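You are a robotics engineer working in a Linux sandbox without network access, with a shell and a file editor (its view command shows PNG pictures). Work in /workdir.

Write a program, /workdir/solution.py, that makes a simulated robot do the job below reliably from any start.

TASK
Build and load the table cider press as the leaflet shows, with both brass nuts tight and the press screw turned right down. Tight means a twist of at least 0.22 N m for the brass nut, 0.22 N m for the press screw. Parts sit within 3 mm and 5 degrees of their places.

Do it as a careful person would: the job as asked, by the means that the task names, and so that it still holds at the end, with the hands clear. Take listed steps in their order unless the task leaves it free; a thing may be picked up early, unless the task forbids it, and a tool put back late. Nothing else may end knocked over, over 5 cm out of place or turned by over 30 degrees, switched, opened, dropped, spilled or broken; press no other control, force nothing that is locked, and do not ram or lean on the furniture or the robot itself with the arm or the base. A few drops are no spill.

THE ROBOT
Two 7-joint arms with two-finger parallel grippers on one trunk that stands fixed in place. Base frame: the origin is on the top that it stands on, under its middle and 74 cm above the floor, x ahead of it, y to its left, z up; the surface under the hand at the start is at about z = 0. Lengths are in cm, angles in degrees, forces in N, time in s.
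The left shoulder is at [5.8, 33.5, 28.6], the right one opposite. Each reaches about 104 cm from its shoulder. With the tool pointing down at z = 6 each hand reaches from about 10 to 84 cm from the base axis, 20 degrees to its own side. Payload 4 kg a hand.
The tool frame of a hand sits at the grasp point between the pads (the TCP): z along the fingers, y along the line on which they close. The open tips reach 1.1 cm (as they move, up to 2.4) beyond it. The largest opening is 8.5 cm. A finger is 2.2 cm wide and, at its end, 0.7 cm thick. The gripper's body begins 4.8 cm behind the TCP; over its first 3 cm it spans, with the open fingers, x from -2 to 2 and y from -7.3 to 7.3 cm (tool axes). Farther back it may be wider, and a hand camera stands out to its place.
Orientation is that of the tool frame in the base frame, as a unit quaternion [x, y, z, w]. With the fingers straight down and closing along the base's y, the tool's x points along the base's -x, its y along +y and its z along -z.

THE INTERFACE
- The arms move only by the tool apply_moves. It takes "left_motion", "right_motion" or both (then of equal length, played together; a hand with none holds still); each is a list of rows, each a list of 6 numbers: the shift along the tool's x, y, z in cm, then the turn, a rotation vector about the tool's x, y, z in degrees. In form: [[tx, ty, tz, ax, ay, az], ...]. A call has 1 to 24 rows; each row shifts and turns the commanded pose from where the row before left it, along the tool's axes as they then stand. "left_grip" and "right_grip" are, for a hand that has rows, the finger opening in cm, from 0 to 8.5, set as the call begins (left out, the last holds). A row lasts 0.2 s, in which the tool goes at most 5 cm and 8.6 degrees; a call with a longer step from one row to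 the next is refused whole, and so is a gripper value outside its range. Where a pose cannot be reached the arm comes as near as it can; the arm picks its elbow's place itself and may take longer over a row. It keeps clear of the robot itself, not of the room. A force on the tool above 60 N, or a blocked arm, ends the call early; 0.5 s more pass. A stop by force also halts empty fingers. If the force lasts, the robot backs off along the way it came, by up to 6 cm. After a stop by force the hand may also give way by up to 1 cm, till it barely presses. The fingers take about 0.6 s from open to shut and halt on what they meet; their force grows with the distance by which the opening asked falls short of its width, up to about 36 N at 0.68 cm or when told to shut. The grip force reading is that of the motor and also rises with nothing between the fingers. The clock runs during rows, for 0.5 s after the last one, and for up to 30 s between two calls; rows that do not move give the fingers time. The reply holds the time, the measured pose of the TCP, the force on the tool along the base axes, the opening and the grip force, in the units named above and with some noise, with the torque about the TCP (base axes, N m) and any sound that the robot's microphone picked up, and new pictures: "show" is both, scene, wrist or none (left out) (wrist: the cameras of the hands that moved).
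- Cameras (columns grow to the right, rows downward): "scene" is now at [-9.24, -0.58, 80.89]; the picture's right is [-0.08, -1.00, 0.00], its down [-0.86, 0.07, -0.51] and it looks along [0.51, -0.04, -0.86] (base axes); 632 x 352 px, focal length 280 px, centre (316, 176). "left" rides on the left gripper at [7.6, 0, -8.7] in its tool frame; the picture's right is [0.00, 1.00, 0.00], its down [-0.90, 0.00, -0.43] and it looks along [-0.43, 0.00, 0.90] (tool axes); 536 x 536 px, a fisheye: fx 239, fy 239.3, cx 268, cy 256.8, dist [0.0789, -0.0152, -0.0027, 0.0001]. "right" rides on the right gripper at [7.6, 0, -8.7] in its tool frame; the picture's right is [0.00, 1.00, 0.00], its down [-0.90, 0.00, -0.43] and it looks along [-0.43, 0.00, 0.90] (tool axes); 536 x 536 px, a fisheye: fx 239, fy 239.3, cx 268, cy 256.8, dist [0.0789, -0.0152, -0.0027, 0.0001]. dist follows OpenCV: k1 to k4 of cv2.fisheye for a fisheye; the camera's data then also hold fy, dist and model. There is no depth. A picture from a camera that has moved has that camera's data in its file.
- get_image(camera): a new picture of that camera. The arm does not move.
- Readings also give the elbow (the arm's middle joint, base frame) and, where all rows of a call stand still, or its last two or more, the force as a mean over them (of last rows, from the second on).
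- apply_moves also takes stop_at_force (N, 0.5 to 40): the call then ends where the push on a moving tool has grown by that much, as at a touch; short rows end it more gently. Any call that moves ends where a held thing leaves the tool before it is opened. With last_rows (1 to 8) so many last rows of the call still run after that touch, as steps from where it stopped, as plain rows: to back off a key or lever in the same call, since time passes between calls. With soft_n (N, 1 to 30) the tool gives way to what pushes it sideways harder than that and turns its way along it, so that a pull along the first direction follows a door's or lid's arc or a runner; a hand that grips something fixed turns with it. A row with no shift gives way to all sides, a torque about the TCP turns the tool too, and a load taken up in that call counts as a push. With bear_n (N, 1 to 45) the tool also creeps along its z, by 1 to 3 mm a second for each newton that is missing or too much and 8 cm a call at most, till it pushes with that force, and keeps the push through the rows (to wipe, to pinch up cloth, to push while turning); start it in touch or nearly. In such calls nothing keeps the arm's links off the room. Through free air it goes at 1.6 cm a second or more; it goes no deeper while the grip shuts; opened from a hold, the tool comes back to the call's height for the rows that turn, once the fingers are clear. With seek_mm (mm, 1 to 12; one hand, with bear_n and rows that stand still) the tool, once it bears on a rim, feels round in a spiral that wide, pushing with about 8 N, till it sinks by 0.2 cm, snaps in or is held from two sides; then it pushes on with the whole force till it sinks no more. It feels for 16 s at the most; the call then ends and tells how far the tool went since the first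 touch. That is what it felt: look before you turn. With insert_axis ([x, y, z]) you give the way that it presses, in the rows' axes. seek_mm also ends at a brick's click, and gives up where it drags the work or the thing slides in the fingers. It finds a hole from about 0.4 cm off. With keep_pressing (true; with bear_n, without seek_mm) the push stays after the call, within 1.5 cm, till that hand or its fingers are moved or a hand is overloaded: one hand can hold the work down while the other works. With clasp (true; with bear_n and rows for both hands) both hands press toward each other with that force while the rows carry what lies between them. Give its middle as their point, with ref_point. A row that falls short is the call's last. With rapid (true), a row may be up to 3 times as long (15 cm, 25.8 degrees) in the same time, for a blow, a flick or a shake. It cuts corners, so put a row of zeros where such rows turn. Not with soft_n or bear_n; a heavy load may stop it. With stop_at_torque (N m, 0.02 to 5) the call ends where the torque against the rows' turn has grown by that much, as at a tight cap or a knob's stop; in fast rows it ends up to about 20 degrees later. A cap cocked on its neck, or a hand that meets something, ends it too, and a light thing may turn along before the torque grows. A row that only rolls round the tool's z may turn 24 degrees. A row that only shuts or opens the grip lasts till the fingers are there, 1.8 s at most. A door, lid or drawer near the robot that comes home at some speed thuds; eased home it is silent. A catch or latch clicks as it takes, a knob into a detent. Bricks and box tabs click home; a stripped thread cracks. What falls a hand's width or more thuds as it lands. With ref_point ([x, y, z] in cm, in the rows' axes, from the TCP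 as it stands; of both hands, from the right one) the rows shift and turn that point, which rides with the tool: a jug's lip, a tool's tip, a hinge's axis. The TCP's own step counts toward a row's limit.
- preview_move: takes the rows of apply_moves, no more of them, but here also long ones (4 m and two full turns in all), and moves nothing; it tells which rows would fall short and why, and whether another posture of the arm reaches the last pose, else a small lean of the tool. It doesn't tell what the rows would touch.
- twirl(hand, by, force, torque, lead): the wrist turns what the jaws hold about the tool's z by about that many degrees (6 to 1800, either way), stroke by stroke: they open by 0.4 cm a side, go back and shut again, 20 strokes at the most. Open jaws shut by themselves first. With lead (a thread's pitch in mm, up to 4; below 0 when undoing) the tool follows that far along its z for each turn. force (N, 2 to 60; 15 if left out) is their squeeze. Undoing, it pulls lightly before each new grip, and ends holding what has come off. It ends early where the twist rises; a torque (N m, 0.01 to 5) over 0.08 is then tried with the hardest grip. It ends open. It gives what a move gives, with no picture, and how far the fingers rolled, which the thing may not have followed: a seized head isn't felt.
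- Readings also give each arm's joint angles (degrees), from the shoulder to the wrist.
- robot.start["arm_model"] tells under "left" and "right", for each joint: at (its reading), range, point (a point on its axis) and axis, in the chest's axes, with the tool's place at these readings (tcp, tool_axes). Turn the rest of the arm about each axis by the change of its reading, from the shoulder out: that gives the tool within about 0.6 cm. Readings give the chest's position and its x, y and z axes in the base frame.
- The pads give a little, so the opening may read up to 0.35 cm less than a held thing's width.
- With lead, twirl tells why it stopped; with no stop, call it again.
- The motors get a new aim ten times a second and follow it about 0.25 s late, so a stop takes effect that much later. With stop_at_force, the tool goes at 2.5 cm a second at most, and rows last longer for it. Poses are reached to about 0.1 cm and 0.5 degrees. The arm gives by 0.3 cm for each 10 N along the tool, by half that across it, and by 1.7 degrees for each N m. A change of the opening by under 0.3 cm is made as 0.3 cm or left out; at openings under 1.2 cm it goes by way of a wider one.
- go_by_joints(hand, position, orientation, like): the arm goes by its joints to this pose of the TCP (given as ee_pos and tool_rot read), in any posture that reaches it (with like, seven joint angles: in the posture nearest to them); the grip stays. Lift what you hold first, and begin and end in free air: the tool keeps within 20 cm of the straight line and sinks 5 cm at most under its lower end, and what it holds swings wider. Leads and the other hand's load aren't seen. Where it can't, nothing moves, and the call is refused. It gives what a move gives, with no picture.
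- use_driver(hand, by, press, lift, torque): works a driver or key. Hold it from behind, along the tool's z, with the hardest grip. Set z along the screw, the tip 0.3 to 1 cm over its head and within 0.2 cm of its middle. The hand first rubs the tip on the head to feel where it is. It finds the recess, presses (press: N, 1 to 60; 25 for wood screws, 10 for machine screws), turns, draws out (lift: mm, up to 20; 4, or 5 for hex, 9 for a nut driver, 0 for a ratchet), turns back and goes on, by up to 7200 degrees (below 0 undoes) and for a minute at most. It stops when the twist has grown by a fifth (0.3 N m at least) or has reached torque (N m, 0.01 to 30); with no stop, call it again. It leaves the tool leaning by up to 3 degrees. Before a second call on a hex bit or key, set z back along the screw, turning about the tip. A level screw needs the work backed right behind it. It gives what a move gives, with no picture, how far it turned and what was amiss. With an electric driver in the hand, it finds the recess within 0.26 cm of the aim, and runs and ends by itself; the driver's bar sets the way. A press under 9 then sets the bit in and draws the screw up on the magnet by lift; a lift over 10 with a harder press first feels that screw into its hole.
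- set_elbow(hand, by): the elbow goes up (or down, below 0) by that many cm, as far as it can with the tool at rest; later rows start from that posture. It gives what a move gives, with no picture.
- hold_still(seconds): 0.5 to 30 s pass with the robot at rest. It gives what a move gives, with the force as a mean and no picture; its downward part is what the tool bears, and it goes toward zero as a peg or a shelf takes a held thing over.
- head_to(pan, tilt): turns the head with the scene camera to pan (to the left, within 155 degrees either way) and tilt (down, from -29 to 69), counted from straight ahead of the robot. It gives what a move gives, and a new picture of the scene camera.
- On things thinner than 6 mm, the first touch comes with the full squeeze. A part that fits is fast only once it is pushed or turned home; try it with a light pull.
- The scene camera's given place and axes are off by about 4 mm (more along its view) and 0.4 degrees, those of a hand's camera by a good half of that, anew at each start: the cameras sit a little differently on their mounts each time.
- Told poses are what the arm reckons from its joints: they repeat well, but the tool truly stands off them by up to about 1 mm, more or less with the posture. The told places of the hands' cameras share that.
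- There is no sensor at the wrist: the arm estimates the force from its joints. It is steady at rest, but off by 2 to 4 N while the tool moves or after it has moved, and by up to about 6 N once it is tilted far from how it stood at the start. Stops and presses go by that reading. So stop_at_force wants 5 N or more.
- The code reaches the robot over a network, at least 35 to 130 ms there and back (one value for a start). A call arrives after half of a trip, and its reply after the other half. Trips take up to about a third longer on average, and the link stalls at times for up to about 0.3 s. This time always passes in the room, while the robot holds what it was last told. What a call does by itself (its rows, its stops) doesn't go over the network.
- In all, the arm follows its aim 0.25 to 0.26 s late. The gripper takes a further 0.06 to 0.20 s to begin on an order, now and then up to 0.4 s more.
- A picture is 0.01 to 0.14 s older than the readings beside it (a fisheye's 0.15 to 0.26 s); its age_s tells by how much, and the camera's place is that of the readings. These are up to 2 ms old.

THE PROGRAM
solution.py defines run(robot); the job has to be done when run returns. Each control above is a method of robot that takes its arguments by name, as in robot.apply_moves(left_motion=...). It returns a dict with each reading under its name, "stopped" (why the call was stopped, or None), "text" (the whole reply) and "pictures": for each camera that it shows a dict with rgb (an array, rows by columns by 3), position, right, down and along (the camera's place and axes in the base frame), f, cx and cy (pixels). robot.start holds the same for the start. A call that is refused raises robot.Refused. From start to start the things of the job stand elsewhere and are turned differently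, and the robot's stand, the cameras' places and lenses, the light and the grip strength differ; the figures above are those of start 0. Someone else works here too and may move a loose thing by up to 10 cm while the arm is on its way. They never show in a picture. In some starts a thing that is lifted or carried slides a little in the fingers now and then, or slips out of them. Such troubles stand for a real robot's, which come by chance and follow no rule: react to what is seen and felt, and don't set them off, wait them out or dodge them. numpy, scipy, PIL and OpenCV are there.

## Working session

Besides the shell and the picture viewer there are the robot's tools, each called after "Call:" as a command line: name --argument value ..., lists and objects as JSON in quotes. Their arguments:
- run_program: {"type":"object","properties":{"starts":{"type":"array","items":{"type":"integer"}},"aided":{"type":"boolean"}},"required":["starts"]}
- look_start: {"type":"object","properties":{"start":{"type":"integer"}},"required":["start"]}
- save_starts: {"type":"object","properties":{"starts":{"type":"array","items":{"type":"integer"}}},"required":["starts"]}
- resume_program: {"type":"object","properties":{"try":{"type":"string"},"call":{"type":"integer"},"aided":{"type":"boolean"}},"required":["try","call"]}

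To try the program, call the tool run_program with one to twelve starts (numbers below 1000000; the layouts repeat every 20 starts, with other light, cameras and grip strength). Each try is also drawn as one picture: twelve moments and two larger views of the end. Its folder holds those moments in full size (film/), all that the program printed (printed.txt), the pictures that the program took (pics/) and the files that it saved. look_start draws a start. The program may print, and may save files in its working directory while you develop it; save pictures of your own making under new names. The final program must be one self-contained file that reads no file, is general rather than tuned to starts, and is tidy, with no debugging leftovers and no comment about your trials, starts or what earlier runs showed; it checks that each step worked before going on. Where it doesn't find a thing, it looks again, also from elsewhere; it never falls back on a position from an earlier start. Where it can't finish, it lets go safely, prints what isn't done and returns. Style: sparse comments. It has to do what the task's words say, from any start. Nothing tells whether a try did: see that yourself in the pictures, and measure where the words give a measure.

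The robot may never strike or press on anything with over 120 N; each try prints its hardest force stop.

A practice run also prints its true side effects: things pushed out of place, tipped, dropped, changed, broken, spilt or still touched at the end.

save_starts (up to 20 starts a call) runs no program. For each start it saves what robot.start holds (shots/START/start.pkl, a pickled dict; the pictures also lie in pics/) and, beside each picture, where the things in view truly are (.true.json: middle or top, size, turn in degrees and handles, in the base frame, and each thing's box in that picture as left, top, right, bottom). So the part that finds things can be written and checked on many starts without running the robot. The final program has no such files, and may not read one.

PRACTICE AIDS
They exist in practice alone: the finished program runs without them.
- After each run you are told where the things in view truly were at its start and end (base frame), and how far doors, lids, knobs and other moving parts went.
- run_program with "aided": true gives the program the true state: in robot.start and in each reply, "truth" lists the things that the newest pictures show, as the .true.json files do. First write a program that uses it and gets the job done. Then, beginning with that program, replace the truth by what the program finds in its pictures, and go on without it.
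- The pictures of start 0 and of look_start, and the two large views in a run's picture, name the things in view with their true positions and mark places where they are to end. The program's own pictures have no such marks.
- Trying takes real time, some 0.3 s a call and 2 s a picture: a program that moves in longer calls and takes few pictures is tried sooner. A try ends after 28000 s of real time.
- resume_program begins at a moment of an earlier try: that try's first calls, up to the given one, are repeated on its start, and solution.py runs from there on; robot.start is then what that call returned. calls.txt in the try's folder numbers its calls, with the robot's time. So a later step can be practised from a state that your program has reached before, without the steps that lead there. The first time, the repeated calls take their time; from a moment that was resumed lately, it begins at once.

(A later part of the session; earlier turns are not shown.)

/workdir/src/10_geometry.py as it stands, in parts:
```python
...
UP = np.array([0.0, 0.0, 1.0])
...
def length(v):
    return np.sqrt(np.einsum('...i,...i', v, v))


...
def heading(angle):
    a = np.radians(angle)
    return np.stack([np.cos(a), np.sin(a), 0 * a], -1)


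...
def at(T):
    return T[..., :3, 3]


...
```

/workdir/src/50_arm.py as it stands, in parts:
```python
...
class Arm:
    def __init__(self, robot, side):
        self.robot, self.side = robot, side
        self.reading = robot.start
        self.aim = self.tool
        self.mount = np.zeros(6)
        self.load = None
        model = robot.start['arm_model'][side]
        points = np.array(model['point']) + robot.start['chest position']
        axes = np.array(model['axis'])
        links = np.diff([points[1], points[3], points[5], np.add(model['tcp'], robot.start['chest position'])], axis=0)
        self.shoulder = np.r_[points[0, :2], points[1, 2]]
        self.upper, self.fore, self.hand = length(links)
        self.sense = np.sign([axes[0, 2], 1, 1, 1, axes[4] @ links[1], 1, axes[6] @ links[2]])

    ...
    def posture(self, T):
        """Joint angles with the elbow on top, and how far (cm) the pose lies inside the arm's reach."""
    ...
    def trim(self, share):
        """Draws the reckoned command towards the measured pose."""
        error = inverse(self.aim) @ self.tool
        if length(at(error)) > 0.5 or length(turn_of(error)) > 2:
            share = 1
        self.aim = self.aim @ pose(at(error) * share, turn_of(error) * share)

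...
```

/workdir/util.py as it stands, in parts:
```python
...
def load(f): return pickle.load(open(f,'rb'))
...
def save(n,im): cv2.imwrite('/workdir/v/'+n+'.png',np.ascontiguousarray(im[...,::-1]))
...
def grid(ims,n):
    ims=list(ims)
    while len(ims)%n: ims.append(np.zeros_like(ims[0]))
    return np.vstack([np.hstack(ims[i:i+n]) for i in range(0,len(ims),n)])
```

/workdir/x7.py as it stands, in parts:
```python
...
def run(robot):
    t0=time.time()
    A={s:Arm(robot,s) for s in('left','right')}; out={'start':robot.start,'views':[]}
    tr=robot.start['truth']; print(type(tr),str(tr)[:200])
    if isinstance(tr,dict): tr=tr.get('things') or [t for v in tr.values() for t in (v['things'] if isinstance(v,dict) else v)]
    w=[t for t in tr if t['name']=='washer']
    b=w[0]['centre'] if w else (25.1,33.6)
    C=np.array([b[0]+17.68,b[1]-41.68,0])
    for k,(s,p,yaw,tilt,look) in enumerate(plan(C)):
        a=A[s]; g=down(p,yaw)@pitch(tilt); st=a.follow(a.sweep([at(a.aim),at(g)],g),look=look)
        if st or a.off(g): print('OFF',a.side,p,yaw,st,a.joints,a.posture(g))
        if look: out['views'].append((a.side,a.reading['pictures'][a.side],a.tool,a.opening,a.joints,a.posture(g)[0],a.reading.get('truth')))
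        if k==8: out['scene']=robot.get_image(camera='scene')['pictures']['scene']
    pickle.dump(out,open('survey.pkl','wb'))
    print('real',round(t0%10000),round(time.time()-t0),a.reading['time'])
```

Call:
run_program --starts '[20,24,25,30]' --aided true

```text
start 20: the program ran to its end; ended at 49 s after 17 calls; force stops 0; side effects: none; picture: runs/009_start20/film.png
truly, at the start (base frame, cm): slotted foot ring middle [57.3, -27.6, 2.3], turned 135.0 degrees; press stave middle [20.4, 33.6, 6.2], turned -55.0 degrees; press stave middle [8.8, 23.4, 6.2], turned 12.0 degrees; press stave middle [23.3, 16.3, 6.2], turned -135.0 degrees; press stave middle [13.1, 19.7, 6.2], turned 0.0 degrees; press stave middle [18.7, 15.3, 6.2], turned -129.0 degrees; press stave middle [42.4, 23.5, 6.2], turned -75.0 degrees; press stave middle [28.7, 35.9, 6.2], turned 158.0 degrees; press stave middle [23.9, 22.1, 6.2], turned -118.0 degrees; press stave middle [20.7, 12.4, 6.2], turned 124.0 degrees; press stave middle [12.4, 9.8, 6.2], turned -86.0 degrees; top hoop middle [82.3, -27.9, 2.2], turned -129.0 degrees; apple pulp bag middle [68.4, -13.3, 5.2], turned 135.0 degrees; pressing plate middle [68.0, -43.8, 3.2], turned 86.0 degrees; cross beam middle [54.8, 3.9, 2.2], turned 135.0 degrees; washer middle [25.1, 33.6, 2.2], turned 135.0 degrees
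truly, at the end (base frame, cm): slotted foot ring middle [57.3, -27.6, 2.3], turned 135.0 degrees; press stave middle [20.4, 33.6, 6.2], turned -55.0 degrees; press stave middle [8.8, 23.4, 6.2], turned 12.0 degrees; press stave middle [23.3, 16.3, 6.2], turned -135.0 degrees; press stave middle [13.1, 19.7, 6.2], turned 0.0 degrees; press stave middle [18.7, 15.3, 6.2], turned -129.0 degrees; press stave middle [42.4, 23.5, 6.2], turned -75.0 degrees; press stave middle [28.7, 35.9, 6.2], turned 158.0 degrees; press stave middle [23.9, 22.1, 6.2], turned -118.0 degrees; press stave middle [20.7, 12.4, 6.2], turned 124.0 degrees; press stave middle [12.4, 9.8, 6.2], turned -86.0 degrees; top hoop middle [82.3, -27.9, 2.2], turned -129.0 degrees; apple pulp bag middle [68.4, -13.3, 5.2], turned 135.0 degrees; pressing plate middle [68.0, -43.8, 3.2], turned 86.0 degrees; cross beam middle [54.8, 3.9, 2.2], turned 135.0 degrees; washer middle [25.1, 33.6, 2.2], turned 135.0 degrees
<class 'list'> [{'name': 'slotted foot ring', 'centre': [57.3, -27.6, 2.3], 'size': [15.3, 16.1, 2.2], 'yaw': 135.0, 'tilt': 0, 'foot_top_z': [1.2, 3.4]}, {'name': 'press stave', 'centre': [20.4, 33.6, 6.2], 'size':
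real 2304 80 48.9

start 24: the program ran to its end; ended at 49 s after 17 calls; force stops 0; side effects: none; picture: runs/009_start24/film.png
truly, at the start (base frame, cm): slotted foot ring middle [57.3, -27.6, 2.3], turned 135.0 degrees; press stave middle [37.2, 24.2, 6.2], turned -136.0 degrees; press stave middle [7.8, 11.2, 6.2], turned 174.0 degrees; press stave middle [14.4, 7.3, 6.2], turned -150.0 degrees; press stave middle [26.0, 21.1, 6.2], turned 3.0 degrees; press stave middle [16.8, 15.0, 6.2], turned -36.0 degrees; press stave middle [15.2, -6.3, 0.5], turned -47.0 degrees; press stave middle [31.1, 34.2, 6.2], turned -133.0 degrees; press stave middle [17.0, 9.9, 6.2], turned -135.0 degrees; press stave middle [12.9, 22.1, 6.2], turned 24.0 degrees; press stave middle [9.8, 17.1, 6.2], turned -135.0 degrees; top hoop middle [82.3, -28.3, 2.2], turned 134.0 degrees; apple pulp bag middle [69.2, -12.2, 5.2], turned -40.0 degrees; pressing plate middle [71.3, -47.6, 3.0], turned 13.0 degrees; cross beam middle [54.8, 3.9, 2.2], turned 135.0 degrees; washer middle [25.1, 33.6, 2.2], turned 135.0 degrees
truly, at the end (base frame, cm): slotted foot ring middle [57.3, -27.6, 2.3], turned 135.0 degrees; press stave middle [37.2, 24.2, 6.2], turned -136.0 degrees; press stave middle [7.8, 11.2, 6.2], turned 174.0 degrees; press stave middle [14.4, 7.3, 6.2], turned -150.0 degrees; press stave middle [26.0, 21.1, 6.2], turned 3.0 degrees; press stave middle [16.8, 15.0, 6.2], turned -36.0 degrees; press stave middle [15.2, -6.3, 0.5], turned -47.0 degrees; press stave middle [17.0, 9.9, 6.2], turned -135.0 degrees; press stave middle [12.9, 22.1, 6.2], turned 24.0 degrees; press stave middle [9.8, 17.1, 6.2], turned -135.0 degrees; top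 hoop middle [82.3, -28.3, 2.2], turned 134.0 degrees; apple pulp bag middle [69.2, -12.2, 5.2], turned -40.0 degrees; pressing plate middle [71.3, -47.6, 3.0], turned 13.0 degrees; cross beam middle [54.8, 3.9, 2.2], turned 135.0 degrees; washer middle [20.9, 29.3, 2.2], turned 135.0 degrees; brass nut middle [28.3, 26.9, 2.1], turned 135.0 degrees
<class 'list'> [{'name': 'slotted foot ring', 'centre': [57.3, -27.6, 2.3], 'size': [15.3, 16.1, 2.2], 'yaw': 135.0, 'tilt': 0, 'foot_top_z': [1.2, 3.4]}, {'name': 'press stave', 'centre': [37.2, 24.2, 6.2], 'size':
real 2304 77 49.0

start 25: the program ran to its end; ended at 57 s after 18 calls; force stops 0; side effects: none; picture: runs/009_start25/film.png
truly, at the start (base frame, cm): slotted foot ring middle [53.2, -30.8, 2.3], turned -127.0 degrees; press stave middle [25.5, -2.5, 6.2], turned -42.0 degrees; press stave middle [33.7, 5.9, 6.2], turned -46.0 degrees; press stave middle [11.9, 10.6, 6.2], turned 35.0 degrees; press stave middle [13.5, 18.6, 6.2], turned 130.0 degrees; press stave middle [27.3, 26.3, 6.2], turned -115.0 degrees; press stave middle [21.7, -0.8, 6.2], turned 64.0 degrees; press stave middle [8.1, -0.8, 1.5], turned -50.0 degrees; press stave middle [4.7, 17.0, 6.2], turned 26.0 degrees; press stave middle [17.3, 15.8, 6.2], turned 126.0 degrees; press stave middle [34.1, 26.9, 6.2], turned 84.0 degrees; top hoop middle [79.2, -26.2, 2.2], turned 135.0 degrees; apple pulp bag middle [68.4, -13.3, 5.2], turned 135.0 degrees; pressing plate middle [69.2, -44.5, 3.2], turned 112.0 degrees; cross beam middle [52.5, 7.4, 2.2], turned 127.0 degrees; washer middle [25.1, 33.6, 2.2], turned 135.0 degrees
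truly, at the end (base frame, cm): slotted foot ring middle [53.2, -30.8, 2.3], turned -127.0 degrees; press stave middle [25.5, -2.5, 6.2], turned -42.0 degrees; press stave middle [33.7, 5.9, 6.2], turned -46.0 degrees; press stave middle [11.9, 10.6, 6.2], turned 35.0 degrees; press stave middle [13.5, 18.6, 6.2], turned 130.0 degrees; press stave middle [27.3, 26.3, 6.2], turned -115.0 degrees; press stave middle [21.7, -0.8, 6.2], turned 64.0 degrees; press stave middle [8.1, -0.8, 1.5], turned -50.0 degrees; press stave middle [4.7, 17.0, 6.2], turned 26.0 degrees; press stave middle [17.3, 15.8, 6.2], turned 126.0 degrees; press stave middle [34.1, 26.9, 6.2], turned 84.0 degrees; top hoop middle [79.2, -26.2, 2.2], turned 135.0 degrees; apple pulp bag middle [68.4, -13.3, 5.2], turned 135.0 degrees; pressing plate middle [69.2, -44.5, 3.2], turned 112.0 degrees; cross beam middle [52.5, 7.4, 2.2], turned 127.0 degrees; washer middle [20.9, 29.3, 2.2], turned 135.0 degrees
<class 'list'> [{'name': 'slotted foot ring', 'centre': [53.2, -30.8, 2.3], 'size': [15.3, 16.1, 2.2], 'yaw': -127.0, 'tilt': 0, 'foot_top_z': [1.2, 3.4]}, {'name': 'press stave', 'centre': [25.5, -2.5, 6.2], 'size'
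real 2302 85 57.0

start 30: the program ran to its end; ended at 49 s after 17 calls; force stops 0; side effects: none; picture: runs/009_start30/film.png
truly, at the start (base frame, cm): slotted foot ring middle [64.4, -20.5, 2.3], turned 135.0 degrees; press stave middle [21.9, 36.8, 6.2], turned 61.0 degrees; press stave middle [17.9, 32.9, 6.2], turned -30.0 degrees; press stave middle [26.2, 23.0, 6.2], turned 0.0 degrees; press stave middle [31.9, 28.4, 6.2], turned 158.0 degrees; press stave middle [19.4, 26.0, 6.2], turned -103.0 degrees; press stave middle [35.0, -12.9, 0.5], turned -150.0 degrees; press stave middle [40.7, 10.6, 6.2], turned 124.0 degrees; press stave middle [29.4, 31.3, 6.2], turned -75.0 degrees; press stave middle [20.4, 20.6, 6.2], turned -135.0 degrees; press stave middle [17.8, 18.1, 6.2], turned -3.0 degrees; top hoop middle [94.5, -23.5, 2.0], turned 77.0 degrees; apple pulp bag middle [75.5, -6.2, 5.2], turned 135.0 degrees; pressing plate middle [75.0, -35.9, 3.2], turned -14.0 degrees; cross beam middle [61.9, 11.0, 2.2], turned 135.0 degrees; washer middle [32.2, 40.7, 2.2], turned 135.0 degrees
truly, at the end (base frame, cm): slotted foot ring middle [64.4, -20.5, 2.3], turned 135.0 degrees; press stave middle [21.9, 36.8, 6.2], turned 61.0 degrees; press stave middle [17.9, 32.9, 6.2], turned -30.0 degrees; press stave middle [26.2, 23.0, 6.2], turned 0.0 degrees; press stave middle [31.9, 28.4, 6.2], turned 158.0 degrees; press stave middle [19.4, 26.0, 6.2], turned -103.0 degrees; press stave middle [35.0, -12.9, 0.5], turned -150.0 degrees; press stave middle [40.7, 10.6, 6.2], turned 124.0 degrees; press stave middle [29.4, 31.3, 6.2], turned -75.0 degrees; press stave middle [20.4, 20.6, 6.2], turned -135.0 degrees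; press stave middle [17.8, 18.1, 6.2], turned -3.0 degrees; top hoop middle [94.5, -23.5, 2.0], turned 77.0 degrees; apple pulp bag middle [75.5, -6.2, 5.2], turned 135.0 degrees; pressing plate middle [75.0, -35.9, 3.2], turned -14.0 degrees; cross beam middle [61.9, 11.0, 2.2], turned 135.0 degrees; washer middle [32.2, 40.7, 2.2], turned 135.0 degrees
<class 'list'> [{'name': 'slotted foot ring', 'centre': [64.4, -20.5, 2.3], 'size': [15.3, 16.1, 2.2], 'yaw': 135.0, 'tilt': 0, 'foot_top_z': [1.2, 3.4]}, {'name': 'press stave', 'centre': [21.9, 36.8, 6.2], 'size':
real 2302 78 48.5
```

```bash
cd /workdir && python3 - <<'E'
from util import *
S=load('runs/009_start24/survey.pkl')
print(len(S['views']))
for v in S['views']: print(v[0],v[1]['position'].round(1),v[4],v[5].round(0)[6])
save('a',grid([v[1]['rgb'][:400] for v in S['views'][7:11]]+[S['views'][6][1]['rgb'][:400],S['views'][11][1]['rgb'][:400]],3))
save('b',grid([v[1]['rgb'][:400] for v in S['views'][:6]],3))
E
```

```text
14
right [37.3 -7.1 36.6] [ 14.8  24.2 -26.3  83.5  10.8  74.7 128.2] 138.0
right [45.6 -3.2 36.6] [28.6 17.9 -5.6 90.1  1.8 72.1 25.5] 27.0
right [ 45.6 -12.9  36.6] [ 48.8  20.3  17.4  87.2  -6.2  73.4 -90.5] -97.0
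right [ 56.  -22.   36.6] [ 32.8  26.9  19.6  77.4  -8.9  77.2 -73.1] -81.0
right [ 66.7 -32.1  33.5] [ 5.4 29.2  7.4 80.8 -4.4 62.3  2.4] -1.0
right [ 66.7 -14.4  33.6] [16.7 32.9  1.  74.2 -1.3 65.   4.5] 4.0
right [ 24.  -12.   41.6] [ 12.8  -6.2 -17.9 107.7  -1.8  78.1  89.8] 87.0
left [26.1 30.  40.7] [-105.7   24.9 -121.5  112.    21.1   82.3   88.7] 120.0
left [14.  14.  40.6] [ -89.4   15.7 -143.7  114.6    9.6   78.4   92.8] 104.0
left [20.  -0.1 40.6] [ -91.3   -5.6 -138.9   99.5   -3.6   76.4   83.2] 75.0
left [34.  16.  40.6] [-101.7    7.2 -127.8  108.3    5.9   76.3   32.4] 37.0
left [37.4 -9.6 36.6] [-121.4  -38.6 -148.6   59.7  -18.9   86.2  132.9] 119.0
left [ 46.8 -12.   36.6] [-105.9  -41.5 -120.1   66.9  -35.1   89.2   23.8] -3.0
left [44.2 -2.8 36.7] [-103.7  -53.4  -99.2   58.5  -54.1  101.5  -92.2] -125.0
```

View /workdir/v/a.png

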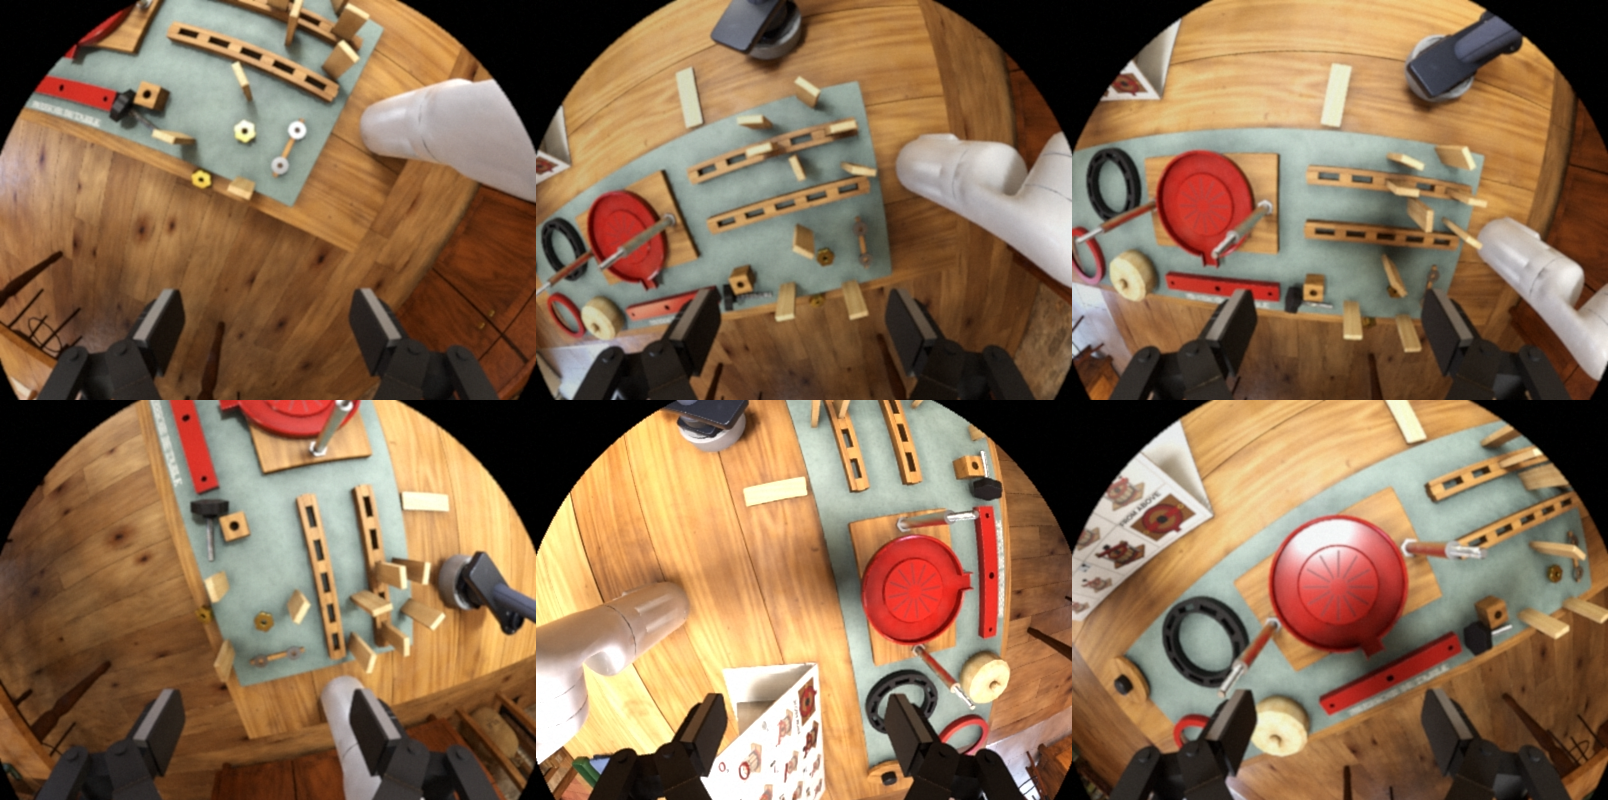

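View /workdir/v/b.png

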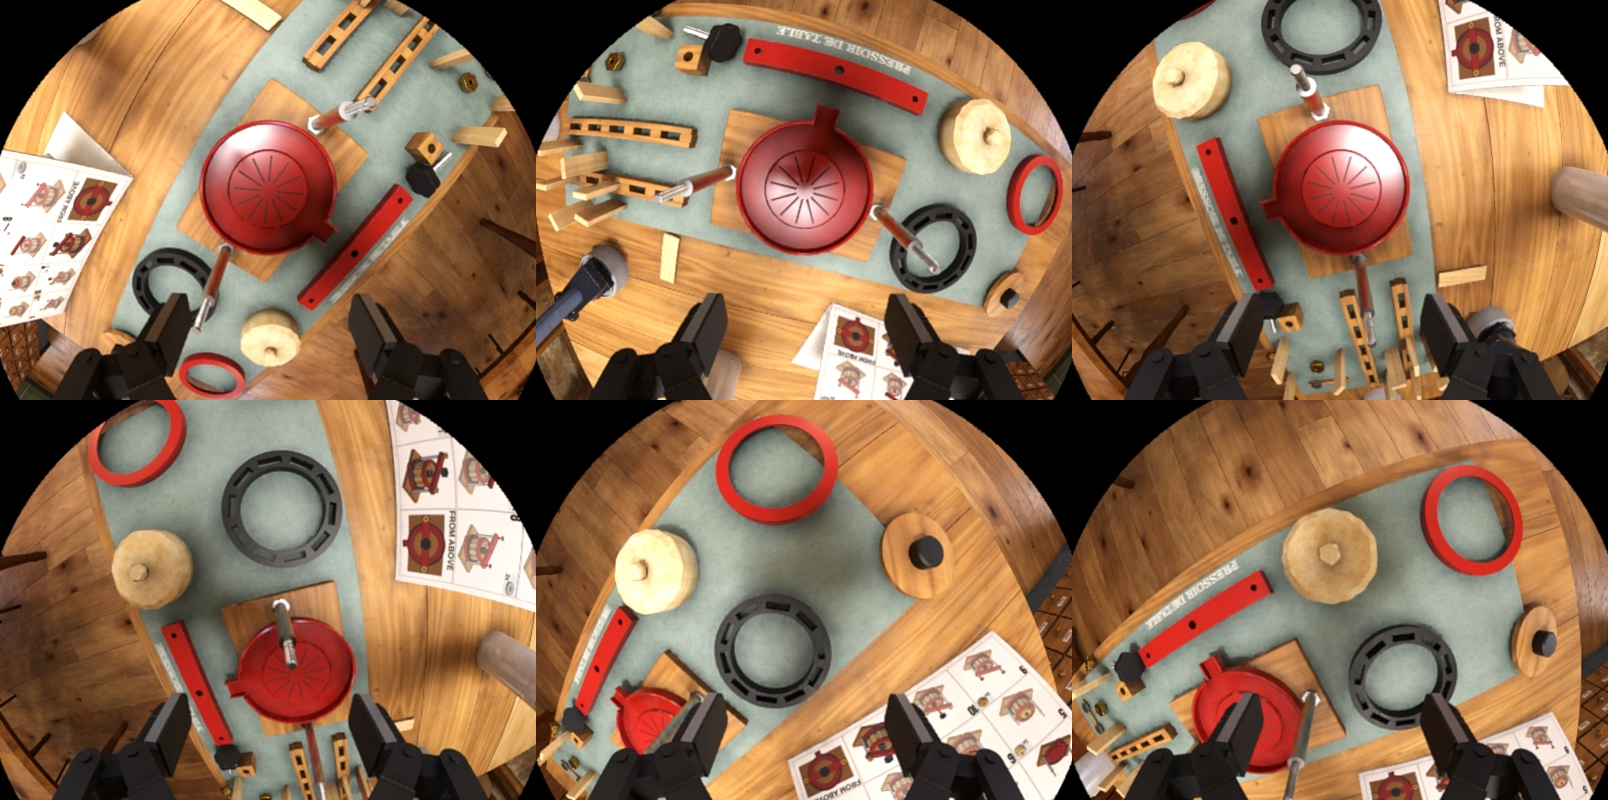

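```bash
cd /workdir && python3 - <<'E'
import pickle
s=pickle.load(open('shots/0/start.pkl','rb')); print(s['arm_model']['left']['range'], s['arm_model']['right']['range'])
t=open('x7.py').read()
t=t.replace("print(type(tr),str(tr)[:200])","out['log']=[]")
t=t.replace("        if k==8:","""        q=a.posture(g)[0]; el=a.shoulder+a.upper*(np.sin(np.radians(q[1]))*heading(q[0]*a.sense[0])+np.cos(np.radians(q[1]))*UP)
        d=length(el-a.reading[s+'_elbow']); log=[k,s,d,a.joints,q,a.reading['time']]
        if d>6:
            a.reading=robot.set_elbow(hand=s,by=20); log+=[length(el-a.reading[s+'_elbow']),a.joints,a.reading['time'],at(a.tool)-at(g),a.reading['text'][:300]]; a.trim(1)
        out['log'].append(log)
        if k==8:""")
open('x7.py','w').write(t)
E
cat src/10_geometry.py src/50_arm.py x7.py > solution.py
```

```text
[[-175.0, 175.0], [-126.0, 126.0], [-175.0, 175.0], [2.0, 145.0], [-175.0, 175.0], [-117.0, 117.0], [-175.0, 175.0]] [[-175.0, 175.0], [-126.0, 126.0], [-175.0, 175.0], [2.0, 145.0], [-175.0, 175.0], [-117.0, 117.0], [-175.0, 175.0]]
```

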